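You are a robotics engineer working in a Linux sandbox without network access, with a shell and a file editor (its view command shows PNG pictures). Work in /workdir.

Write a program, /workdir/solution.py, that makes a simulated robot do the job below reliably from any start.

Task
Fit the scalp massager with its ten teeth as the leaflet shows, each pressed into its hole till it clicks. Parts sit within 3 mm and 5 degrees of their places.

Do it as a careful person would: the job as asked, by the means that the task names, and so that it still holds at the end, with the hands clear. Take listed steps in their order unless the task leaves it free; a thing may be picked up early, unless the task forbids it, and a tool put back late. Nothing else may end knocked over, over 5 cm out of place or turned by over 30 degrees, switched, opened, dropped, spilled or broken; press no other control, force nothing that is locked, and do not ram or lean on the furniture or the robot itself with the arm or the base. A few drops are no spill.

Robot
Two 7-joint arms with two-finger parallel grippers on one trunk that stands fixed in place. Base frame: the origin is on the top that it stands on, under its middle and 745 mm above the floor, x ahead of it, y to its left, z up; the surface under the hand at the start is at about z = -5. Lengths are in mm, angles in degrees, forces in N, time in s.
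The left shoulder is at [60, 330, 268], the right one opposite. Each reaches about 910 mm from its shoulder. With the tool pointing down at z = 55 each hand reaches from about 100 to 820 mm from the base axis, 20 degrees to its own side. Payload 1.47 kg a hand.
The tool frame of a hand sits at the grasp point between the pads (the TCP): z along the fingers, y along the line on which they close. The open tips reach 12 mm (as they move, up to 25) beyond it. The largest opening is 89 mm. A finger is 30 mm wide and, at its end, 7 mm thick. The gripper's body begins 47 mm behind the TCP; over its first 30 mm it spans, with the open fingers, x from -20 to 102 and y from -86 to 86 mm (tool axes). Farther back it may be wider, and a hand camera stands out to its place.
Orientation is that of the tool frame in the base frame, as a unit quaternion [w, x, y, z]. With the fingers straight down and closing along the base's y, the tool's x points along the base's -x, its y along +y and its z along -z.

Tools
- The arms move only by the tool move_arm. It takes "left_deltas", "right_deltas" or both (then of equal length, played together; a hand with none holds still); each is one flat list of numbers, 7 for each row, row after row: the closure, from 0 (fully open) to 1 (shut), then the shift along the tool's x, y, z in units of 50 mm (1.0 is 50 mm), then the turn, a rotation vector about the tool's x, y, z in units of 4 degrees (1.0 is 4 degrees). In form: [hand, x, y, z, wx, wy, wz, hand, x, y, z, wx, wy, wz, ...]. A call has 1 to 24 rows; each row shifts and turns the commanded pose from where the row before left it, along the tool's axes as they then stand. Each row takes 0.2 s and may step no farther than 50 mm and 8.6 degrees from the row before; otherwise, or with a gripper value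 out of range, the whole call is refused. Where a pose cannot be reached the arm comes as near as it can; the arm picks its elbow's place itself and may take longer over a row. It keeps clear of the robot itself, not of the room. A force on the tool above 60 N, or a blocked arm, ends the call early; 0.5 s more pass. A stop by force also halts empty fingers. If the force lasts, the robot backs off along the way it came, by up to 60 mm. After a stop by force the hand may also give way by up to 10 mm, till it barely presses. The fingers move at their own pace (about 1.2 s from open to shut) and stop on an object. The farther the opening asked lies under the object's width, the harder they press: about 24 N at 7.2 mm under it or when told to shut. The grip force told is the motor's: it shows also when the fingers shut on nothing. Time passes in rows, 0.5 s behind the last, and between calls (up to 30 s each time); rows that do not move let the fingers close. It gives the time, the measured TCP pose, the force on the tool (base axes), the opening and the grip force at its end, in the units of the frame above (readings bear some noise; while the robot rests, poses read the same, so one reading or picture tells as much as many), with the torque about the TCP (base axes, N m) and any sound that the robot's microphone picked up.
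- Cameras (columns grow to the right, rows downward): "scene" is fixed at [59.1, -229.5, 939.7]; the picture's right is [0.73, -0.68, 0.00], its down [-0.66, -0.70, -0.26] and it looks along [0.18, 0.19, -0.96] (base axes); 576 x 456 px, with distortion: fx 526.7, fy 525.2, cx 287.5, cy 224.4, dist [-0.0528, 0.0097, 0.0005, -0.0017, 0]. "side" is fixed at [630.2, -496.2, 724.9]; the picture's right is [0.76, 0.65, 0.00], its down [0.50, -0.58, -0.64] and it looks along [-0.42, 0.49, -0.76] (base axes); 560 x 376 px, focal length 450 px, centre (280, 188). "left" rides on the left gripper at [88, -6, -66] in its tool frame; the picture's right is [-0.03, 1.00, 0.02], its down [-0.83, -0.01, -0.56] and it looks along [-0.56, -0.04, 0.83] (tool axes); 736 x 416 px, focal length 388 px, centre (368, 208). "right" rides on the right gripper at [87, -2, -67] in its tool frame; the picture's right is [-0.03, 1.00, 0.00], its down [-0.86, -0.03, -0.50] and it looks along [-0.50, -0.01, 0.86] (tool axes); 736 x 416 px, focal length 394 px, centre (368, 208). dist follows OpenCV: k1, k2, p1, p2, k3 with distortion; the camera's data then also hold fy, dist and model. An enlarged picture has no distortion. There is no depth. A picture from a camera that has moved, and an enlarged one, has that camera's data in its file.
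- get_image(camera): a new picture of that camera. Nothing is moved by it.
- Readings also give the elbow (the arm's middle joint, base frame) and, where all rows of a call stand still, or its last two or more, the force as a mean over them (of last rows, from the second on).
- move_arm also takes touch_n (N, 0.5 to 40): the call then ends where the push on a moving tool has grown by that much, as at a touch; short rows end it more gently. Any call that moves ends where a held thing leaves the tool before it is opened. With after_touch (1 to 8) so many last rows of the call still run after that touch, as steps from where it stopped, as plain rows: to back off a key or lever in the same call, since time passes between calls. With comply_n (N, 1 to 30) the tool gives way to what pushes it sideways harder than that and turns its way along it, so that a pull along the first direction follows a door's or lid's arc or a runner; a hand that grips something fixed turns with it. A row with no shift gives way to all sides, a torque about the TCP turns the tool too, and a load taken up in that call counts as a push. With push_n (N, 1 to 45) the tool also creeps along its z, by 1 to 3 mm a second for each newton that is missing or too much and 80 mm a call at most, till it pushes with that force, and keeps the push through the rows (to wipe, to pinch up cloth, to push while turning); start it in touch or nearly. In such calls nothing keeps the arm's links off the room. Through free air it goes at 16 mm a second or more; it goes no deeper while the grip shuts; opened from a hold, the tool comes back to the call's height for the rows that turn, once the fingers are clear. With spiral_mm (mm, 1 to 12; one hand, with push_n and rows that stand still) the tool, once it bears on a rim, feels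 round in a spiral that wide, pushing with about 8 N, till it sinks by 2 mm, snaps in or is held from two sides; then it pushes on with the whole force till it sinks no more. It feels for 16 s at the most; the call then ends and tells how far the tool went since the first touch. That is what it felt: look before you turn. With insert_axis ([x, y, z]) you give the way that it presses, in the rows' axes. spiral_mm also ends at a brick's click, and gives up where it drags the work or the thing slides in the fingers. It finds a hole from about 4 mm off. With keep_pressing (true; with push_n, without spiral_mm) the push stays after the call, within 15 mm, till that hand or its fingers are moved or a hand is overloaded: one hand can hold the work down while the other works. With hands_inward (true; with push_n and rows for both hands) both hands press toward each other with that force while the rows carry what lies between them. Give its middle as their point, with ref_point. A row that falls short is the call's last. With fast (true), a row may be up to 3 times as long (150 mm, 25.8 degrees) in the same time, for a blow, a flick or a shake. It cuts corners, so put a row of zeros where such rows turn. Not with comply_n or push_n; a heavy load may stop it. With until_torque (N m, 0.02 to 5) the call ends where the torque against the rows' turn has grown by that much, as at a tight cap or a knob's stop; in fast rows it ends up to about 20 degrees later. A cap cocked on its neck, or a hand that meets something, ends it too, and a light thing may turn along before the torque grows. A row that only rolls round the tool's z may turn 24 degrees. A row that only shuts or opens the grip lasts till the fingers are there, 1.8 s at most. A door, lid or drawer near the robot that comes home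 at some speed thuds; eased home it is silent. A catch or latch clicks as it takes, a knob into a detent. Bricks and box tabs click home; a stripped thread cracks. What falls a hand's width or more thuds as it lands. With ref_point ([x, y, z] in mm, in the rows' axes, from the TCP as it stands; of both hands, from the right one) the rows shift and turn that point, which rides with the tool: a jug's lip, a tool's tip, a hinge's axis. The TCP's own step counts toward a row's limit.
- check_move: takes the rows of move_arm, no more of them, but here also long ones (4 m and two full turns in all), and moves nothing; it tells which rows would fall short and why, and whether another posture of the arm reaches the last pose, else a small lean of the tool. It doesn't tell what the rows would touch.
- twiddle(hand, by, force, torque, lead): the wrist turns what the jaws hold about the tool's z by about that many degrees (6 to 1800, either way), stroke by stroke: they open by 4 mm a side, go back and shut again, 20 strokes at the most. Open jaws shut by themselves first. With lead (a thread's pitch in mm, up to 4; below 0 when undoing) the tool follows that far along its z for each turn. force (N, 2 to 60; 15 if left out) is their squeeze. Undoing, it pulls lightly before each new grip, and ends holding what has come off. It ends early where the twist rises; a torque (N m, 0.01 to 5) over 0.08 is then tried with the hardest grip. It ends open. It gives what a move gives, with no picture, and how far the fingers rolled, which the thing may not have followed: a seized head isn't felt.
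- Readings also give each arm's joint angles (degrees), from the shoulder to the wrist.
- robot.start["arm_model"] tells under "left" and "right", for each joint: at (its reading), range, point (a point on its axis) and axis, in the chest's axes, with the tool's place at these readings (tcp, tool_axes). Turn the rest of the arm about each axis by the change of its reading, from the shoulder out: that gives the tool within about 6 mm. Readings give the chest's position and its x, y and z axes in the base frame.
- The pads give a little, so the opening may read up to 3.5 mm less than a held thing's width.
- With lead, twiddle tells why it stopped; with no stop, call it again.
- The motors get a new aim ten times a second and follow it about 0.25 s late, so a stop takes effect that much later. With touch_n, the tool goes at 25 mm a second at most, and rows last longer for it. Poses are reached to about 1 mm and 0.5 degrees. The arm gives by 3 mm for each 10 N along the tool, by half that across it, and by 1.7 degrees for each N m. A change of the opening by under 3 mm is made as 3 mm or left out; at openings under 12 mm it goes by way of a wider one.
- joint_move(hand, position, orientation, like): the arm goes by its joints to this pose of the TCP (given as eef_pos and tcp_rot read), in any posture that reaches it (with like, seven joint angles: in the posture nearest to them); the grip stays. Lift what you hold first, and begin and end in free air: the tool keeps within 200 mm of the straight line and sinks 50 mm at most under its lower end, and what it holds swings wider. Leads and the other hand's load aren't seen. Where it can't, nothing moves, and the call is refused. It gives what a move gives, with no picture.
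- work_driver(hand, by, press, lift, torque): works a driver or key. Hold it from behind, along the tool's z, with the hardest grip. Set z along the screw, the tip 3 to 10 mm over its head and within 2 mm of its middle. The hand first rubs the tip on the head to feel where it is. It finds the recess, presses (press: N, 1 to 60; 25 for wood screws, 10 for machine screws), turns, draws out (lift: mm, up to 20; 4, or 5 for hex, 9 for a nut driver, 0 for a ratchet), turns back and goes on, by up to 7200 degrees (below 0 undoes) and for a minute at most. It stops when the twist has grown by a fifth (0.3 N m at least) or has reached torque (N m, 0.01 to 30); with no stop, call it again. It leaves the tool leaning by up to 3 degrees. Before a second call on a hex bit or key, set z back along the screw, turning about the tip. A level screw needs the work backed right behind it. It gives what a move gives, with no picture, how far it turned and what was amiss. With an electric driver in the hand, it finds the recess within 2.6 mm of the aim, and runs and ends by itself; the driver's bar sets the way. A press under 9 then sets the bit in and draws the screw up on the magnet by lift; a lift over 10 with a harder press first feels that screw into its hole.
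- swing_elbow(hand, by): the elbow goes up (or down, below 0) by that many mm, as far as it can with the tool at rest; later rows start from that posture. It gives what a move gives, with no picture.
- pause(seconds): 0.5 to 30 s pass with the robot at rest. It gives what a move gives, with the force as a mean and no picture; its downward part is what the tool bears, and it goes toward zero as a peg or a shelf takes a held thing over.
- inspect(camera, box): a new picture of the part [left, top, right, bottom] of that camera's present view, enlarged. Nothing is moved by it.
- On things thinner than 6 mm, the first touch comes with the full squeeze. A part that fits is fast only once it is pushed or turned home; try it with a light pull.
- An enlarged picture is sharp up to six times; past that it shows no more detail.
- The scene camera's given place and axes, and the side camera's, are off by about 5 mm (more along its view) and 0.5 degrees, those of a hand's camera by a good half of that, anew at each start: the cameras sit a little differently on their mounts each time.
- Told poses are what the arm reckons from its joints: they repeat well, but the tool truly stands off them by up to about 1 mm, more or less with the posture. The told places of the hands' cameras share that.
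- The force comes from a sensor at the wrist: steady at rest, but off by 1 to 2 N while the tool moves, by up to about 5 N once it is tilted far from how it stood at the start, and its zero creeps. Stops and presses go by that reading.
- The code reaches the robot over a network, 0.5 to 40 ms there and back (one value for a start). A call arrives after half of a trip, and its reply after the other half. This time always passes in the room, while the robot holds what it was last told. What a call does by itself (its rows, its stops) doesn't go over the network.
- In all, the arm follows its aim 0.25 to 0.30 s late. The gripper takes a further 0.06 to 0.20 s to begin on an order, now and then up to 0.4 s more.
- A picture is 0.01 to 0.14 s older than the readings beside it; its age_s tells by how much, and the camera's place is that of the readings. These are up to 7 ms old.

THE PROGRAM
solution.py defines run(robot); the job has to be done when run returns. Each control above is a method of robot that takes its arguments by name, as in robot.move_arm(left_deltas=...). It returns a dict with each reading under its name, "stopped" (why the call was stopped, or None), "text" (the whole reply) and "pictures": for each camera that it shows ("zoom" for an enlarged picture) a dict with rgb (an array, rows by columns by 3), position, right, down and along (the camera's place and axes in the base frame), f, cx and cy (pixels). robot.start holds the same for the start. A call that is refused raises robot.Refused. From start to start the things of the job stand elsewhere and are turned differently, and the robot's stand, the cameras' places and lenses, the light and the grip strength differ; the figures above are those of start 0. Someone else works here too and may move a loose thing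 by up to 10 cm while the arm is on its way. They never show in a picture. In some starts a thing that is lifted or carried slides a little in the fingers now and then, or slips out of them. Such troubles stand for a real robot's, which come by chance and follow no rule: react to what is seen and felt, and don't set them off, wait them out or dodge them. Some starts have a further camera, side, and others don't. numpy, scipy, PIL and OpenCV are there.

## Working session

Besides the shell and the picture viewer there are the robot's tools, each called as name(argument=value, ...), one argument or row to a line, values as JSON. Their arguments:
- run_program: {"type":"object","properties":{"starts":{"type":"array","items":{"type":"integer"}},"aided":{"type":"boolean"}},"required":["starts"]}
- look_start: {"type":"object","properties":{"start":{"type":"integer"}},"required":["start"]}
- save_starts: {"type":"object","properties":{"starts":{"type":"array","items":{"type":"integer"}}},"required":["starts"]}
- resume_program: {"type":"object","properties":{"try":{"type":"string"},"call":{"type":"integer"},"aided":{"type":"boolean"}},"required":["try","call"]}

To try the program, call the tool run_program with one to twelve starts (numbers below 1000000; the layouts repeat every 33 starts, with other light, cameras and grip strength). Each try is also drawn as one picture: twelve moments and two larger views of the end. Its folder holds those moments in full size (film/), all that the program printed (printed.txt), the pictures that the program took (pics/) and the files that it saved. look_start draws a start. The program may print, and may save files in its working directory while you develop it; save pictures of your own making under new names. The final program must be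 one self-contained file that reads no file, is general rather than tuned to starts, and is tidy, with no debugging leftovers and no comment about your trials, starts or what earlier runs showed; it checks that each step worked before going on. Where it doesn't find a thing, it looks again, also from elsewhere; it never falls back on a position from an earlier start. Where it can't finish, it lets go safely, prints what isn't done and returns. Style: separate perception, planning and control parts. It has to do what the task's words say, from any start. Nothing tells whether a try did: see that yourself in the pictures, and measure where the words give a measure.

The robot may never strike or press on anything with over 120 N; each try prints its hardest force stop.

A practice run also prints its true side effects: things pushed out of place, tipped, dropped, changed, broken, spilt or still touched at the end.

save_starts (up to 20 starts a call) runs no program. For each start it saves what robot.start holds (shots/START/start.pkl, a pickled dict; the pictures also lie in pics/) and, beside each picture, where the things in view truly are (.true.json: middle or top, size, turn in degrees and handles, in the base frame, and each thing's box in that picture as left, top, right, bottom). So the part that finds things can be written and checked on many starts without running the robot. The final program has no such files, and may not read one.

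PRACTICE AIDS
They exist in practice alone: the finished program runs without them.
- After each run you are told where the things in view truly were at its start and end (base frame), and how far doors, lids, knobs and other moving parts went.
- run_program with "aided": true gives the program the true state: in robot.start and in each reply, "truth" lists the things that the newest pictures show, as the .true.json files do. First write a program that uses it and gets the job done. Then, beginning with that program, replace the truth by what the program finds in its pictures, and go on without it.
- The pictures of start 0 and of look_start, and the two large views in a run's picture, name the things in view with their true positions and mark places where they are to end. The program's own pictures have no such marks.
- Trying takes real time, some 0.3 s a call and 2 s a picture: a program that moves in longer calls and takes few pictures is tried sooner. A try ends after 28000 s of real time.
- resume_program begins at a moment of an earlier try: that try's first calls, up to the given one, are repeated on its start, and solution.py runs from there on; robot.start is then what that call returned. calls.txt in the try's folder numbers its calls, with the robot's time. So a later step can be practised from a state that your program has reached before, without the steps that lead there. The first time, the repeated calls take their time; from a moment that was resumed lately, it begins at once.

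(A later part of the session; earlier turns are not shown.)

```bash
cd /workdir && wc -l src/*.py dev/tail.py && cat src/00_head.py src/05_geometry.py src/10_models.py
```

```text
    27 src/00_head.py
   102 src/05_geometry.py
   180 src/10_models.py
   187 src/20_view.py
   162 src/30_find.py
   185 src/40_measure.py
   526 src/50_plan.py
   174 src/60_rig.py
   532 src/70_job.py
    45 dev/tail.py
  2120 total
"""Fit the ten teeth of the scalp massager, in the leaflet's order.

The file has three parts: perception (models fitted to the pictures), planning
(grasps, viewpoints and routes that are in reach and clear of things) and
control (the moves, and the job with its checks). Units: mm, degrees, N.
"""

import itertools
import math
from dataclasses import dataclass, field, replace

import cv2
import numpy as np
from scipy import ndimage
from scipy.spatial.transform import Rotation

UP = np.array([0.0, 0.0, 1.0])

# Colour directions in which a thing differs from what lies around it.
DARKER = np.array([-1.0, -1.0, -1.0])
REDDER = np.array([1.0, -0.5, -0.5])
ANY_COLOUR = np.zeros(3)
# Brightness and two hue differences, weighted as they count toward an edge.
EDGE_COLOURS = np.array([[1 / 3, 1 / 3, 1 / 3], [1.2, -1.2, 0], [0.6, 0.6, -1.2]]).T
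FAINT_EDGE = 0.012


# ======================================================================
# Geometry
# ======================================================================

def unit(v):
    v = np.asarray(v, float)
    return v / np.maximum(np.linalg.norm(v, axis=-1, keepdims=True), 1e-9)


def heading(yaw, pitch=0.0):
    """Unit vector with that bearing and elevation."""
    a, b = np.broadcast_arrays(np.radians(yaw), np.radians(pitch))
    return np.stack([np.cos(a) * np.cos(b), np.sin(a) * np.cos(b), np.sin(b)], -1)


def bearing(v):
    v = np.asarray(v, float)
    return np.degrees(np.arctan2(v[..., 1], v[..., 0]))


def wrap(angle):
    return (angle + 180.0) % 360.0 - 180.0


def rotation(vector):
    """Rotation matrices of rotation vectors given in degrees."""
    return Rotation.from_rotvec(vector, degrees=True).as_matrix()


def turn_between(a, b):
    """Rotation vector of the shortest turn that takes direction a to b."""
    axis = np.cross(a, b)
    angle = np.arctan2(np.linalg.norm(axis, axis=-1), np.sum(a * b, -1))
    return unit(axis) * np.degrees(angle)[..., None]


class Frame:
    """A placement: origin, axes (as columns) and a size factor."""

    def __init__(self, origin, axes=np.eye(3), scale=1.0):
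        self.origin, self.axes, self.scale = np.asarray(origin, float), axes, scale

    @classmethod
    def flat(cls, x, y, z, yaw, scale=1.0):
        return cls([x, y, z], rotation(UP * yaw), scale)

    @classmethod
    def along(cls, origin, axis, scale=1.0):
        """A frame whose z axis is the given direction."""
        z = unit(axis)
        x = unit(np.cross(np.eye(3)[np.argmin(np.abs(z))], z))
        return cls(origin, np.column_stack([x, np.cross(z, x), z]), scale)

    @property
    def yaw(self):
        return float(bearing(self.axes[:, 0]))

    @property
    def axis(self):
        return self.axes[:, 2]

    def out(self, points):
        return self.origin + self.scale * np.asarray(points, float) @ self.axes.T

    def into(self, points):
        return (np.asarray(points, float) - self.origin) @ self.axes / self.scale

    def carry(self, inner):
        """Where a frame that is given inside this one stands outside it."""
        return Frame(self.out(inner.origin), self.axes @ inner.axes, self.scale * inner.scale)

    def relative(self, outer):
        """The reverse of carry."""
        return Frame(self.into(outer.origin), self.axes.T @ outer.axes, outer.scale / self.scale)

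    def moved(self, step):
        """Shifted by step[:3], turned by step[3:6] and grown by the share step[6]."""
        return Frame(self.origin + step[:3], rotation(step[3:6]) @ self.axes,
                     self.scale * (1.0 + step[6]))


def freedoms(shifts=(), turns=(), growth=0.0):
    """Steps for Frame.moved, each as large as the uncertainty that it stands for."""
    steps = [[*v, 0, 0, 0, 0] for v in shifts] + [[0, 0, 0, *v, 0] for v in turns]
    return np.array(steps + [[0] * 6 + [growth]] * bool(growth), float)


def corners(box):
    return np.array(list(itertools.product(*np.transpose(box))), float)


def rings(profile, centre=(0.0, 0.0)):
    """Points on a solid of revolution with the given (height, radius) profile."""
    circle = heading(np.arange(0, 360, 7.5))
    return np.vstack([circle * r + [centre[0], centre[1], z] for z, r in profile])


def grid(*ranges):
    """All combinations of the values, as one flat array for each range."""
    return [g.ravel().astype(float) for g in np.meshgrid(*ranges, indexing="ij")]


# ======================================================================
# Models of the things (at their nominal size) and of the hand
# ======================================================================

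# A tooth's frame sits at the tip of its peg, with z toward its round top.
TOOTH_LENGTH = {"short": 39.0, "medium": 47.0, "long": 55.0}
TOOTH_RADIUS = 5.0
TOOTH_TAPER = 1.2
PEG_LENGTH = 9.0
HOLE_RADIUS = 3.68
FREE_DEPTH = 6.5        # a peg slides in about this far before it has to be pressed

# The massager's frame sits in the middle of its top, with x toward the handle.
# The rows are named as in the leaflet's figures, where the handle is on the right.
MASSAGER_HEIGHT = 16.0
MAT_HEIGHT = 4.0
MASSAGER_BOXES = [((-105, -25, -16), (25, 25, 0)), ((25, -16, -16), (106, 16, 0))]
HOLES = {(row, i + 1): np.array([first + 19.0 * i, y, 0.0])
         for row, first, y in (("far", -79.1, 12.5), ("near", -88.6, -12.5)) for i in range(5)}
LEAFLET_STEPS = [
    ("short", [("far", 3), ("near", 3)]),
    ("medium", [("far", 2), ("far", 4)]),
    ("medium", [("near", 2), ("near", 4)]),
    ("long", [("far", 1), ("far", 5)]),
    ("long", [("near", 1), ("near", 5)]),
]

# A rack's frame sits in the middle of its top, with x along its long side.
RACK_HEIGHT = 19.0
RACK_BOXES = [((-61.5, -36.5, -10), (61.5, 36.5, 0)), ((-65, -40, -19), (65, 40, -10))]
RACK_SLOTS = np.array([(-48, 20, 0), (0, 20, 0), (48, 20, 0), (-24, -20, 0), (24, -20, 0)], float)

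# The leaflet's frame sits in the middle of its lower edge, with y up the page.
LEAFLET_SLOPE = 60.0
LEAFLET_BOX = ((-212, 0, -170), (212, 305, 0))
LEAFLET_FIGURES = np.array([(-155, 188, 0), (-45, 168, 0), (54, 163, 0), (163, 175, 0),
                            (-155, 44, 0), (-53, 47, 0), (50, 62, 0), (146, 63, 0)], float)

FINGER_HALF_WIDTH = 15.7
FINGER_THICKNESS = 7.0
FULL_OPENING = 89.0
PICK_OPENING = 24.0
RELEASE_OPENING = 14.5
PAD_GIVE = 0.7


def tooth_solids(kind):
    top = TOOTH_LENGTH[kind]
    return [rings([(0, 2.0), (1.5, 3.5), (PEG_LENGTH, 3.5)]),
            rings([(PEG_LENGTH, 5.23), (top - 2.8, 4.55), (top - 1.6, 4.3), (top - 0.7, 3.65),
                   (top - 0.2, 2.9), (top, 2.0)])]


def massager_solids():
    """Head and handle: slabs with rounded edges."""
    head = [(-105.2, 12.5), (-104.7, 16), (-103.2, 19.2), (-101, 21.7), (-98, 23.7), (-95, 24.7),
            (-92, 25), (6, 25), (10, 24.5), (14, 23), (30, 14.2), (37, 12.5)]
    handle = [(30, 12.2), (85, 15.3), (92, 14.3), (99, 11), (103.5, 6.5), (105.2, 2)]
    solids = []
    for half in (head, handle):
        ring = np.array(half + [(x, -y) for x, y in half[::-1]], float)
        way = unit(np.roll(ring, -1, 0) - ring) + unit(ring - np.roll(ring, 1, 0))
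        inward = unit(way)[:, ::-1] * [1, -1]
        levels = [(0, 4), (-0.3, 2.5), (-1.2, 1.2), (-2.5, 0.3), (-4, 0), (-12, 0), (-13.5, 0.3),
                  (-14.8, 1.2), (-16, 4)]
        solids.append(np.vstack([np.c_[ring + inset * inward, np.full(len(ring), z)]
                                 for z, inset in levels]))
    return solids


def tip_reach(opening):
    """How far the finger tips stand beyond the TCP; they swing on 55 mm links."""
    sideways = opening / 2 - 8.9
    return math.sqrt(55.0 ** 2 - sideways ** 2) - 30.1


def hand_boxes(opening):
    """Boxes round the hand in the tool frame; the first four are the fingers."""
    tip, half, wide = tip_reach(opening), opening / 2, FINGER_HALF_WIDTH
    boxes = []
    for thick, low, high in ((FINGER_THICKNESS, tip - 18, tip), (12.5, tip - 50, tip - 18)):
        boxes += [((-wide, half, low), (wide, half + thick, high)),
                  ((-wide, -half - thick, low), (wide, -half, high))]
    knuckle, body = half + 36, 51 + 0.4 * opening
    return np.array(boxes + [
        ((-20, -knuckle, -50), (20, knuckle, tip - 47)), ((-20, -body, -105), (20, body, -47)),
        ((-39, -52, -150), (39, 52, -68)), ((-45, -45, -200), (45, 45, -150)),
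        ((70, -22, -92), (106, 22, -47)), ((35, -12, -112), (90, 12, -66))])


@dataclass(eq=False)
class Tooth:
    kind: str
    frame: Frame

    @property
    def length(self):
        return TOOTH_LENGTH[self.kind] * self.frame.scale

    def below_top(self, depth):
        return self.frame.origin + (self.length - depth) * self.frame.axis

    @property
    def middle(self):
        return self.below_top(self.length / 2)

    def solids(self):
        return [self.frame.out(solid) for solid in tooth_solids(self.kind)]

    def balls(self):
        """The tooth as a chain of spheres (x, y, z, radius)."""
        top = TOOTH_LENGTH[self.kind]
        height = np.linspace(3.5, top - 3.8, 12)
        radius = np.interp(height, [8, 12, top], [3.5, 5.2, 4.6]) * self.frame.scale
        return np.c_[self.frame.out(height[:, None] * UP), radius]


@dataclass(eq=False)
class Holder:
    """The massager or a rack: a block with holes, some of which hold a tooth."""
    frame: Frame
    holes: dict
    boxes: list
    filled: dict = field(default_factory=dict)

    def mouth(self, hole):
        return self.frame.out(self.holes[hole])

    def seated(self, hole, kind=None):
        """The tooth that stands, or would stand, in a hole."""
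        seat = self.frame.carry(Frame(self.holes[hole] - PEG_LENGTH * UP))
        return Tooth(kind or self.filled[hole], seat)

    def teeth(self):
        return [self.seated(hole) for hole in self.filled]

    def corners(self):
        return [self.frame.out(corners(box)) for box in self.boxes]


@dataclass
class Scene:
    """What is known of the things on the table."""
    table: float = -5.0
    scale: float = 1.0
    work: Frame = None      # where the massager lay at first
    massager: Holder = None
    mat: tuple = None
    leaflet: Frame = None
    racks: list = field(default_factory=list)
    loose: list = field(default_factory=list)

    def holders(self):
        return ([self.massager] if self.massager else []) + self.racks

    def teeth(self, without=None):
        teeth = self.loose + [tooth for holder in self.holders() for tooth in holder.teeth()]
        return [t for t in teeth
                if without is None or np.linalg.norm(t.middle - without.middle) > 6]

    def blocks(self):
        """(frame, box) of all that a tooth may lie on."""
        blocks = [(holder.frame, box) for holder in self.holders() for box in holder.boxes]
        return blocks + ([self.mat] if self.mat else [])

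    def ground(self, point):
        """Height of the surface under a point."""
        height = self.table
        for frame, (low, high) in self.blocks():
            local = frame.into(point)
            if np.all(local[:2] > low[:2]) and np.all(local[:2] < high[:2]):
                height = max(height, frame.out(high)[2])
        return height

    def lying(self, kind, middle, yaw):
        """A tooth that lies flat on what is under that point, with its top toward the yaw."""
        axis = heading(yaw, -TOOTH_TAPER)
        middle = np.r_[middle[:2], self.ground(middle) + TOOTH_RADIUS * self.scale]
        return Tooth(kind, Frame.along(middle - axis * TOOTH_LENGTH[kind] * self.scale / 2, axis, self.scale))
```

```bash
cd /workdir && cat src/50_plan.py
```

```text
# ======================================================================
# Planning
#
# A pose is a row (x, y, z, yaw, lean x, lean y): the TCP, the turn about the
# vertical and the lean as a rotation vector. All zero angles mean fingers down
# and the camera toward the robot. Costs are infinite for what cannot be done.
# ======================================================================

FINGERS_DOWN = np.diag([-1.0, 1.0, -1.0])
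WRIST_LENGTH = 247.0
REGRASP_COST = 4.0
WORK_HALF_WIDTH = 570.0     # the arms keep this near to the mat along the table,
WORK_DEPTH = 350.0          # and this near behind it


def pose_axes(poses):
    poses = np.asarray(poses, float)
    return rotation(poses[..., 4:] @ LEVEL) @ rotation(poses[..., 3:4] * UP) @ FINGERS_DOWN


def frame_of(pose):
    return Frame(pose[:3], pose_axes(pose))


def pose_of(frame):
    lean = turn_between(-UP, frame.axis)
    return np.r_[frame.origin, bearing(-rotation(-lean) @ frame.axes[:, 0]), lean[:2]]


def raised(poses, height):
    return poses + np.multiply.outer(height, np.eye(6)[2])


def poses_at(point, tool_point, yaws, lean):
    """Poses that put a point of the tool on a point; the lean turns with the yaw."""
    yaws = np.atleast_1d(yaws).astype(float)
    leans = (rotation(yaws[:, None] * UP) @ np.asarray(lean, float)[..., None])[:, :2, 0]
    poses = np.c_[np.zeros((len(yaws), 3)), yaws, leans]
    poses[:, :3] = point - (pose_axes(poses) @ np.asarray(tool_point, float)[..., None])[..., 0]
    return poses


def tilted(tilt):
    """Lean about the line on which the fingers close; above 0 lifts the camera."""
    return np.multiply.outer(tilt, [0.0, 1.0, 0.0])


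def upright_poses(held, tip, yaws):
    """Poses that stand the held tooth with the tip of its peg on a point."""
    return poses_at(tip, held.frame.origin, yaws, turn_between(FINGERS_DOWN @ held.frame.axis, UP))


def box_distance(points, box):
    low, high = np.asarray(box, float)
    beyond = np.maximum(low - points, points - high)
    outside = np.maximum(beyond, 0)
    deepest = np.maximum(np.maximum(beyond[..., 0], beyond[..., 1]), beyond[..., 2])
    return np.sqrt(np.einsum("...i,...i", outside, outside)) + np.minimum(deepest, 0)


def box_edges(box, spacing):
    ends = corners(box)
    return np.unique(np.vstack([np.linspace(a, b, int(np.linalg.norm(a - b) / spacing) + 2)
                                for a, b in itertools.combinations(ends, 2)
                                if np.count_nonzero(a - b) == 1]), axis=0)


def excess(value, free, limit):
    """Cost that is 0 up to the free value and 1 at the limit."""
    return np.maximum((value - free) / (limit - free), 0) ** 2


class Arm:
    """Kinematics of one arm, for postures with the elbow up."""

    def __init__(self, hand, model, chest):
        self.side = 1 if hand == "left" else -1
        self.reference = np.array(model["at"], float)
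        self.points = np.array(model["point"], float) + chest
        self.axes = unit(model["axis"])
        self.tool = Frame(np.add(model["tcp"], chest), np.array(model["tool_axes"], float).T)
        self.shoulder = self.points[0]

    def forward(self, joints):
        turn = np.tile(np.eye(3), (len(joints), 1, 1))
        shift = np.zeros((len(joints), 3))
        points, axes = [], []
        for point, axis, angle in zip(self.points, self.axes, (joints - self.reference).T):
            points.append(turn @ point + shift)
            axes.append(turn @ axis)
            turn = turn @ rotation(angle[:, None] * axis)
            shift = points[-1] - turn @ point
        points.append(turn @ self.tool.origin + shift)
        return np.stack(points, 1), np.stack(axes, 1), turn @ self.tool.axes

    def azimuth(self, poses):
        return bearing(poses[..., :3] - WRIST_LENGTH * pose_axes(poses)[..., 2] - self.shoulder)

    def unwound(self, pose, last_joint):
        """The pose with its yaw counted on as far as the last joint is turned."""
        yaw = self.azimuth(pose) + self.side * (last_joint + 180)
        return np.r_[pose[:3], yaw + wrap(pose[3] - yaw), pose[4:]]

    def solve(self, poses):
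        """Joint angles for the poses, and whether they reach them."""
        goal, azimuth = pose_axes(poses), self.azimuth(poses)
        joints = np.tile([0.0, -10, 0, 120, 0, 70, 0], (len(poses), 1))
        joints[:, 0] = -self.side * azimuth
        joints[:, 6] = self.side * (poses[:, 3] - azimuth) - 180
        willing = np.array([1, 1, 0.02, 1, 1, 1, 1])
        for _ in range(22):
            points, axes, turn = self.forward(joints)
            twist = Rotation.from_matrix(goal @ np.swapaxes(turn, 1, 2)).as_rotvec()
            error = np.c_[(poses[:, :3] - points[:, 7]) / 300, twist]
            slope = np.concatenate([np.cross(axes, points[:, 7:] - points[:, :7]) / 300, axes], -1)
            pull = slope * willing[:, None]
            step = np.degrees(pull @ np.linalg.solve(
                np.swapaxes(slope, 1, 2) @ pull + 1e-3 * np.eye(6), error[..., None]))[..., 0]
            joints += step * (20 / np.maximum(np.abs(step).max(1, keepdims=True), 20))
        joints[:, 6] = wrap(joints[:, 6])
        return joints, np.linalg.norm(error, axis=1) < 0.01

    def skeleton(self, joints):
        """Points along the arm: first the shoulder's housing, last the TCP."""
        points = self.forward(joints)[0]
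        housing = self.shoulder + 70 * heading(-self.side * joints[:, 0] - 90)
        chain = [housing, points[:, 0], points[:, 3], points[:, 5], points[:, 6], points[:, 7]]
        return np.concatenate([np.linspace(a, b, 4, endpoint=False, axis=1)
                               for a, b in zip(chain, chain[1:])] + [points[:, 7:]], 1)


@dataclass
class Option:
    """A pose for a hand, what it costs, and the opening it needs (None: as it is)."""
    cost: float
    hand: str
    pose: np.ndarray
    opening: float = None


@dataclass
class Pick(Option):
    """A way to take a tooth; upright tells that it can then be stood in a hole."""
    tooth: Tooth = None
    pinch: np.ndarray = None
    upright: bool = True

    @property
    def held(self):
        """The tooth in the tool frame, where the pinch is given too."""
        return Tooth(self.tooth.kind, frame_of(self.pose).relative(self.tooth.frame))


@dataclass
class Roll(Option):
    """A way to roll a lying tooth under the shut finger tips, by the given shift."""
    tooth: Tooth = None
    shift: np.ndarray = None


def resemblance(options, model):
    """From 1 for options that are the same as the model to 0 for quite different ones."""
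    poses = np.array([option.pose for option in options])
    shift = np.linalg.norm(poses[:, :3] - model.pose[:3], axis=1)
    turn = np.degrees(Rotation.from_matrix(pose_axes(poses) @ pose_axes(model.pose).T).magnitude())
    same_hand = np.array([option.hand == model.hand for option in options])
    return same_hand * np.exp(-(shift / 60) ** 2) * (0.2 + 0.8 * np.exp(-(turn / 25) ** 2))


class Planner:
    """Chooses poses and routes from the scene and the arms' kinematics."""

    YAWS = np.arange(0.0, 360.0, 15.0)
    MAST = np.array([(0, 0, z, 52) for z in (10, 50)] + [(x, 0, 130, 35) for x in (-70, -20, 30)]
                    + [(-0.1 * z, 0, z, 30) for z in range(170, 700, 40)], float)

    def __init__(self, arms, scene):
        self.arms, self.scene = arms, scene
        feet = [arm.shoulder * [1, 1, 0] for arm in arms.values()]
        self.plates = [(Frame(foot), ((-66, -66, -15), (66, 66, 0))) for foot in feet]
        column = [(0, 0, -10, 67), (-70, 0, 55, 35)] + [(0, 0, z, 52) for z in range(30, 300, 30)]
        self.body = np.vstack([self.MAST] + [np.add(column, [*foot, 0]) for foot in feet])

    # ---- what is in the way

    def obstacles(self):
        """(frame, box, margin) of everything with flat sides."""
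        boxes = [(frame, box, 0.0) for frame, box in self.scene.blocks() + self.plates]
        return boxes + ([(self.scene.leaflet, LEAFLET_BOX, 6.0)] if self.scene.leaflet else [])

    def distance(self, points):
        """From points to the table and the obstacles with flat sides."""
        distance = points[..., 2] - self.scene.table
        for frame, box, margin in self.obstacles():
            distance = np.minimum(distance, box_distance(frame.into(points), box) * frame.scale - margin)
        return distance

    def balls(self, without=None):
        return np.vstack([self.body] + [tooth.balls() for tooth in self.scene.teeth(without)])

    def clearance(self, poses, opening, held=None, without=None):
        """Least free space round the hand; its bulky parts count as less clear."""
        if len(poses) > 400:
            return np.concatenate([self.clearance(part, opening, held, without)
                                   for part in np.array_split(poses, len(poses) // 300 + 1)])
        axes, origins, balls = pose_axes(poses), poses[:, None, :3], self.balls(without)
        centres = (balls[:, :3] - origins) @ axes
        boxes, clear = hand_boxes(opening), np.full(len(poses), np.inf)
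        for group, spacing, margin, share in ((boxes[:4], 6, 0, 1.0), (boxes[4:], 25, 3, 0.6)):
            points = np.vstack([box_edges(box, spacing) for box in group])
            gap = self.distance(points @ np.swapaxes(axes, 1, 2) + origins).min(1)
            for box in group:
                gap = np.minimum(gap, (box_distance(centres, box) - balls[:, 3]).min(1))
            clear = np.minimum(clear, share * (gap - margin))
        for *centre, radius in held.balls()[::2] if held else ():
            gap = np.minimum(self.distance(axes @ centre + poses[:, :3]),
                             (np.linalg.norm(centres - centre, axis=-1) - balls[:, 3]).min(1))
            clear = np.minimum(clear, gap - radius)
        return clear

    def overhang(self, hand, links):
        """How far an arm stands out of the space round the work; walls may lie beyond."""
        work = self.scene.work
        x, y, _ = np.moveaxis(work.into(links), -1, 0)
        width = max(WORK_HALF_WIDTH, abs(work.into(self.arms[hand].shoulder)[0]) + 30)
        out = np.max([np.abs(x) - width, y - WORK_DEPTH, 0.7 * (np.abs(x) + y - width) - 130], 0)
        return np.maximum(out[:, 8:-1].max(1), out[:, -1] + 50)

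    def posture_cost(self, hand, poses):
        """How near the arm comes to its joints' ends, the robot's body and the room."""
        arm = self.arms[hand]
        joints, reached = arm.solve(poses)
        strain = np.array([
            excess(np.abs(joints[:, 0]), 110, 165), excess(np.abs(joints[:, 1]), 70, 110),
            excess(joints[:, 3], 155, 177), excess(joints[:, 3], 135, 25),
            excess(np.abs(joints[:, 4]), 60, 150), excess(joints[:, 5], 130, 170),
            excess(joints[:, 5], 25, 2), excess(np.abs(joints[:, 6]), 130, 174)])
        skeleton = arm.skeleton(joints)
        links = skeleton[:, 8:17]
        other = next(a for a in self.arms.values() if a is not arm).shoulder
        mast = np.linalg.norm(links[:, :, None] - self.MAST[:, :3], axis=-1) - self.MAST[:, 3]
        crowding = np.array([excess(self.distance(links).min(1), 110, 62),
                             excess(self.overhang(hand, skeleton), -110, 0),
                             excess(mast.min((1, 2)), 120, 65),
                             excess(np.linalg.norm(links - other, axis=-1).min(1), 380, 145)])
        costs = np.vstack([strain, crowding])
        return np.where(reached & (costs.max(0) <= 1), 1.5 * costs.sum(0), np.inf)

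    def approach_cost(self, poses, opening, without=None, least=1.0):
        """Cost of the crowding that the hand meets on its way straight down to poses."""
        clear = np.full(len(poses), np.inf)
        for height in (0, 8, 20, 45):
            open_ = clear >= least
            if open_.any():
                clear[open_] = np.minimum(clear[open_], self.clearance(
                    raised(poses[open_], height), opening, without=without))
        return np.where(clear >= least, 2 * excess(clear, 5, 0) + 0.3 * excess(clear, 20, 0), np.inf)

    def with_posture(self, hand, poses, cost):
        cost = np.array(cost, float)
        possible = np.isfinite(cost)
        if possible.any():
            cost[possible] += self.posture_cost(hand, poses[possible])
        return cost

    def options(self, hand, joints, poses, cost, opening=None):
        """The poses that can be reached, with the cost of the posture and the wrist's turn."""
        cost = self.with_posture(hand, poses, cost)
        poses, cost = poses[np.isfinite(cost)], cost[np.isfinite(cost)]
        if len(poses):
            cost += np.abs(self.arms[hand].solve(poses)[0] - joints)[:, [0, 6]].sum(1) / 400
        return [Option(c, hand, pose, opening) for c, pose in zip(cost, poses)]

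    # ---- looking and making way

    def viewpoints(self, hand, joints, mount, point, distance, slant, held=None, unlike=None):
        """Poses that show a point at about that distance and slant from the vertical."""
        yaw, tilt, row, reach = grid(self.YAWS, (-15, 0, 15, 30), (-0.25, -0.05), (1.0, 1.25))
        sight = unit(np.c_[0 * row, row, 1 + 0 * row]) @ mount.axes.T
        poses = poses_at(point, mount.origin + sight * (distance * reach)[:, None], yaw, tilted(tilt))
        back = -(pose_axes(poses) @ sight[..., None])[..., 0]
        cost = ((np.degrees(np.arccos(back[:, 2])) - slant) / 14) ** 2 + 3 * (reach - 1) - row
        if unlike is not None:
            cost += 3 * excess(np.linalg.norm(back - unit(unlike - point), axis=1), 0.55, 0)
        line = point + back[:, None] * np.linspace(40, distance, 8)[:, None]
        gap = np.linalg.norm(line[:, :, None] - self.body[:, :3], axis=-1) - self.body[:, 3]
        cost += excess(gap.min((1, 2)), 70, 0)
        cost[self.clearance(poses, FULL_OPENING, held) < 15] = np.inf
        return self.options(hand, joints, poses, cost)

    def parking(self, hand, joints, busy):
        """Poses high beside the work, away from the other arm's points."""
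        arm = self.arms[hand]
        azimuth, radius, wrist, height = grid(arm.side * np.arange(-60, 121, 10), (260, 330),
                                              (-120, -60, 0, 60, 120), (240, 340))
        points = arm.shoulder * [1, 1, 0] + heading(azimuth) * radius[:, None] + np.outer(height, UP)
        poses = poses_at(points, np.zeros(3), azimuth + arm.side * (wrist + 180), np.zeros(3))
        links = arm.skeleton(arm.solve(poses)[0])
        gaps = np.linalg.norm(links[:, :, None] - busy, axis=-1).min(2)
        cost = 4 * excess(gaps[:, 8:].min(1), 360, 150) + 4 * excess(gaps[:, 0], 220, 140)
        cost[self.clearance(poses, FULL_OPENING) < 15] = np.inf
        return self.options(hand, joints, poses, cost)

    def arms_gap(self, hand, joints, busy):
        """Free space from an arm to the other one's points; its shoulder needs less."""
        links = self.arms[hand].skeleton(joints[None])[0]
        gaps = np.linalg.norm(links[:, None] - busy, axis=-1).min(1)
        return min(gaps[8:].min(), gaps[0] + 80)

    def routes(self, hand, start, joints, goal, opening, held):
        """Clear paths (arrays of poses): up, across and down, the shortest first.

        The way across is straight, or bends more or less round the arm's own column.
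        """
        arm = self.arms[hand]
        start = arm.unwound(start, joints[6])
        goal = arm.unwound(goal, arm.solve(goal[None])[0][0, 6])
        ends = np.minimum(self.clearance(np.array([start, goal]), opening, held) - 1.5, 6)
        lowest = min(start[2], goal[2])
        ways = sorted(itertools.product((0, 30, 60, 100, 150, 220, 300), (0, 1, 70, -70, 150)),
                      key=lambda way: way[0] + 1.5 * abs(way[1]))
        for rise, bulge in ways if ends[1] > 0 else ():
            first, last = (raised(end, max(lowest + rise - end[2], 0)) for end in (start, goal))
            across = line_of_poses(first, last, 8, 3, 2 + abs(bulge) // 4)
            if bulge:
                across[:, :2] = arc(arm.shoulder, first, last, bulge, len(across))
            legs = (line_of_poses(start, first, 10, 3), across, line_of_poses(last, goal, 10, 3))
            if all(self.clearance(leg, opening, held).min() >= least
                   for leg, least in zip(legs, (ends[0], 16 if held else 11, ends[1]))):
                postures, reached = arm.solve(across[::3])
                links = arm.skeleton(postures)
                bend, overhang = postures[:, 3], self.overhang(hand, links)
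                if (reached[1:-1].all() and bend.max() <= max(176, bend[0], bend[-1]) + 1
                        and overhang.max() <= max(0, overhang[0]) + 10
                        and self.distance(links[:, 8:17]).min() > 55):
                    yield np.vstack([legs[0], legs[1][1:], legs[2][1:]])

    # ---- taking and placing

    def insertions(self, held, holder, hole):
        """Poses with the held tooth in a hole, as deep as it goes freely, and their cost."""
        poses = upright_poses(held, holder.mouth(hole) - FREE_DEPTH * self.scene.scale * UP,
                              self.YAWS + holder.frame.yaw)
        return poses, self.approach_cost(poses, RELEASE_OPENING, least=0.6)

    def insertion_cost(self, held, holder, hole):
        """The cost of the best insertion for each hand."""
        poses, cost = self.insertions(held, holder, hole)
        return {hand: self.with_posture(hand, poses, cost).min() for hand in self.arms}

    def standing_picks(self, teeth, holder, hole):
        """Ways to take one of the standing teeth so that it can go into a hole."""
        picks, tip = [], tip_reach(2 * TOOTH_RADIUS)
        for tilts in ((0,), (-12, 12), (-24, 24), (-35, 35)):
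            for tilt, (depth, penalty), offset in itertools.product(
                    tilts, ((14, 0.0), (9.5, 0.8)), (0, -5, 5)):
                pinch = np.array([offset, 0, tip - 3])
                grips = [poses_at(tooth.below_top(depth - 3), pinch, self.YAWS, tilted(tilt))
                         for tooth in teeth]
                held = Tooth(teeth[0].kind, frame_of(grips[0][0]).relative(teeth[0].frame))
                placing = self.insertion_cost(held, holder, hole)
                if np.isinf(min(placing.values())):
                    continue
                crowding = np.concatenate([self.approach_cost(poses, PICK_OPENING, tooth, 2.0)
                                           for poses, tooth in zip(grips, teeth)])
                for hand in self.arms:
                    extra = placing[hand] + penalty + abs(tilt) / 20 + abs(offset) / 25
                    costs = self.with_posture(hand, np.vstack(grips), crowding + extra)
                    picks += [Pick(cost, hand, pose, PICK_OPENING, teeth[i // len(self.YAWS)], pinch)
                              for i, (cost, pose) in enumerate(zip(costs, np.vstack(grips)))
                              if np.isfinite(cost)]
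            if picks and min(pick.cost for pick in picks) < 1.5 + abs(tilts[0]) / 20:
                break
        return picks

    def lying_grips(self, points, yaws, tilts, opening, inset=None):
        """Poses, and their pinches, that grip lying teeth with a finger's corner on the ground.

        The pinch lies inset from the finger's lower side; by default, midway
        along the line on which the pads meet the tooth.
        """
        lift = TOOTH_RADIUS * self.scene.scale - 0.2
        angle = np.radians(np.maximum(np.abs(tilts), 0.01))
        if inset is None:
            inset = np.minimum(lift / (2 * np.sin(angle)), FINGER_HALF_WIDTH)
        pinches = np.stack([np.copysign(FINGER_HALF_WIDTH - inset, -tilts), 0 * angle,
                            tip_reach(opening) - (lift - inset * np.sin(angle)) / np.cos(angle)], -1)
        return poses_at(points, pinches, yaws, tilted(tilts)), pinches

    def grip_families(self, tooth):
        """(upright, opening, penalties, poses, pinches) of the grips on a lying tooth."""
        along = bearing(tooth.frame.axis)
        for opening, narrow in ((PICK_OPENING, 0.0), (17.0, 0.7)):
            tilt, depth = grid((50, 55, 60, 65), (7.5, 9.5))
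            yield (True, opening, narrow + np.abs(tilt - 60) / 15 + (9.5 - depth) / 6,
                   *self.lying_grips(tooth.below_top(depth[:, None]), along + 0 * tilt, tilt, opening))
            turn, skew, tilt, share = grid((0, 180), (0, -7, 7), np.arange(-30, 61, 10),
                                           (0.2, 0.4, 0.55, 0.7))
            yield (False, opening, narrow + np.abs(tilt) / 50 + np.abs(skew) / 14 + 3 * np.abs(share - 0.4),
                   *self.lying_grips(tooth.below_top(share[:, None] * tooth.length),
                                     along + turn + skew, tilt, opening))
        styles = np.array([(0.01, 15.7, 0.0), (0.01, 10, 0.2), (0.01, 7, 0.5), (10, 5.5, 0.9),
                           (20, 4.7, 1.3), (30, 4.3, 1.7), (40, 4.0, 2.1)])
        turn, side, style = grid((-90, 90), (-1, 1), range(len(styles)))
        tilt, inset, penalty = styles[style.astype(int)].T
        opening = tooth.length + 10
        yield (False, opening, 0.8 + penalty,
               *self.lying_grips(tooth.middle, along + turn, side * tilt, opening, inset))

    def lying_picks(self, tooth, placing, without=None):
        """Ways to take a lying tooth: slanted, to stand it in a hole, or just to move it.

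        placing(held) gives the cost of standing it up for each hand.
        """
        picks = []
        for upright, opening, cost, poses, pinches in self.grip_families(tooth):
            cost = cost + self.approach_cost(raised(poses, 3), opening, without or tooth)
            family = [Pick(cost[i], None, poses[i], opening, tooth, pinches[i], upright)
                      for i in np.flatnonzero(np.isfinite(cost))]
            sequels = [placing(pick.held) if upright else dict.fromkeys(self.arms, REGRASP_COST)
                       for pick in family]
            for hand in self.arms if family else ():
                strains = self.descent_cost(hand, poses[np.isfinite(cost)])
                picks += [replace(pick, hand=hand, cost=pick.cost + strain + sequel[hand])
                          for pick, strain, sequel in zip(family, strains, sequels)]
        return [pick for pick in picks if np.isfinite(pick.cost)]

    def descent_cost(self, hand, poses):
        costs = self.posture_cost(hand, np.vstack([poses, raised(poses, 40)]))
        return costs.reshape(2, -1).max(0)

    def rolling_room(self, tooth, way):
        """How far a tooth can roll that way before it comes up against something."""
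        steps = np.arange(0, 91, 2.0)
        balls, others = tooth.balls(), self.balls(tooth)
        centres = balls[:, :3] + np.multiply.outer(steps, way)[:, None]
        gaps = [np.linalg.norm(centres - other[:3], axis=-1) - other[3] for other in others]
        gaps += [box_distance(frame.into(centres), box) * frame.scale - margin
                 for frame, box, margin in self.obstacles()]
        gaps = (np.array(gaps) - balls[:, 3]).min(2)
        blocked = np.any((gaps < 1.5) & (gaps < gaps[:, :1] - 0.3), 0)
        return steps[np.argmax(blocked) - 1] if blocked.any() else steps[-1]

    def rolls(self, tooth):
        """Ways to roll a tooth that lies hemmed in toward a place where it can be taken."""
        rolls = []
        for way in heading(bearing(tooth.frame.axis) + np.array([-90, 90])):
            room, prospects = self.rolling_room(tooth, way), []
            for distance in np.unique(np.minimum((8, 16, 30, 50, 80), room)):
                there = Tooth(tooth.kind, Frame(distance * way).carry(tooth.frame))
                picks = self.lying_picks(there, lambda _: dict.fromkeys(self.arms, 2.5), tooth)
                prospects += [(pick.cost + distance / 20, distance) for pick in picks]
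            if room >= 4 and prospects:
                rolls += self.roll_strokes(tooth, way, *min(prospects))
        return rolls

    def roll_strokes(self, tooth, way, prospect, distance):
        """Strokes with the finger tips' long edge across the tooth, which rolls half as far."""
        turn, skew, lean, length = grid((0, 180), (0, -25, 25), np.arange(-40, 41, 10),
                                        np.unique(np.minimum((4, 6, 8, 11, 15, 20), distance)))
        trailing = length / np.cos(np.radians(skew)) + 2.5
        edge = np.c_[np.where(turn == 0, 1, -1) * (FINGER_HALF_WIDTH - trailing),
                     -FINGER_THICKNESS * np.sign(lean), np.full(len(lean), tip_reach(0))]
        crown = tooth.below_top(0.4 * tooth.length) + TOOTH_RADIUS * self.scene.scale * UP
        poses = poses_at(crown, edge, bearing(way) + turn + skew, np.outer(lean, [1, 0, 0]))
        ends = poses + np.outer(2 * length, np.r_[way, 0, 0, 0])
        cost = (prospect + 0.5 + (np.minimum(distance, 20) - length) / 6 + np.abs(lean) / 60
                + np.abs(skew) / 40 + self.approach_cost(poses, 0, tooth, 1.2))
        for stage in (ends, (poses + ends) / 2):
            cost[self.clearance(stage, 0, without=tooth) < 2] = np.inf
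        if not np.isfinite(cost).any():
            return []
        poses, ends, length, cost = (values[np.isfinite(cost)] for values in (poses, ends, length, cost))
        return [Roll(total, hand, pose, 0, tooth, rolled * way) for hand in self.arms
                for total, pose, rolled in zip(cost + np.maximum(
                    self.descent_cost(hand, poses), self.posture_cost(hand, ends)), poses, length)
                if np.isfinite(total)]

    def resting_places(self, hand, joints, held, lean, opening, holder, hole):
        """Poses that lay the held tooth on bare table, where a slanted grip can take it."""
        work, radius = self.scene.massager.frame, TOOTH_RADIUS * self.scene.scale
        spots = work.out(np.column_stack(grid(
            np.arange(-140, 141, 35), (-190, -155, -120, -90, 90, 120, 155), [0])))
        spots[:, 2] = self.scene.table + radius
        balls = self.balls()
        room = (np.linalg.norm(spots[:, None, :2] - balls[:, :2], axis=-1) - balls[:, 3]).min(1)
        for frame, box, margin in self.obstacles():
            room = np.minimum(room, box_distance(frame.into(spots), box) * frame.scale - margin)
        keep = (room > held.length / 2 + 4) & (spots[:, 0] > self.arms[hand].shoulder[0])
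        index, yaws = grid(np.flatnonzero(keep), self.YAWS)
        spots, room = spots[index.astype(int)], room[index.astype(int)]
        if len(spots) == 0:
            return []
        poses = poses_at(spots, held.middle, yaws, lean)
        cost = self.approach_cost(raised(poses, 4), opening) + excess(room, 55, 20)
        tops = pose_axes(poses) @ held.frame.axis
        again, _ = self.lying_grips(spots + tops * (held.length / 2 - 7.5), bearing(tops),
                                    np.full(len(spots), 60.0), PICK_OPENING)
        lying = frame_of(poses[0]).carry(held.frame)
        placing = self.insertion_cost(Tooth(held.kind, frame_of(again[0]).relative(lying)), holder, hole)
        crowding = self.approach_cost(raised(again, 4), PICK_OPENING)
        cost += np.min([self.with_posture(taker, again, crowding + min(placing[taker], 6))
                        for taker in self.arms], 0)
        return self.options(hand, joints, poses, cost)

    def presses(self, hand, joints, tooth):
        """Poses with the shut finger tips on a tooth's top."""
        yaws, tilt = grid(self.YAWS, (0, -7, 7))
        poses = poses_at(tooth.below_top(0), tip_reach(0) * UP, yaws, tilted(tilt))
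        return self.options(hand, joints, poses, self.approach_cost(poses, 0, tooth) + np.abs(tilt) / 4, 0)


def line_of_poses(start, end, spacing, turn, least=1):
    change = end - start
    steps = max(np.linalg.norm(change[:3]) / spacing, np.linalg.norm(change[3:]) / turn, least)
    return np.linspace(start, end, int(math.ceil(steps)) + 1)



def arc(centre, start, end, bulge, count):
    """Level points that swing round a centre from start to end, bulging by that much."""
    a, b = start[:2] - centre[:2], end[:2] - centre[:2]
    share = np.linspace(0, 1, count)
    radius = np.linalg.norm(a) * (1 - share) + np.linalg.norm(b) * share + bulge * np.sin(np.pi * share)
    return centre[:2] + radius[:, None] * heading(bearing(a) + share * (bearing(b) - bearing(a)))[:, :2]
```

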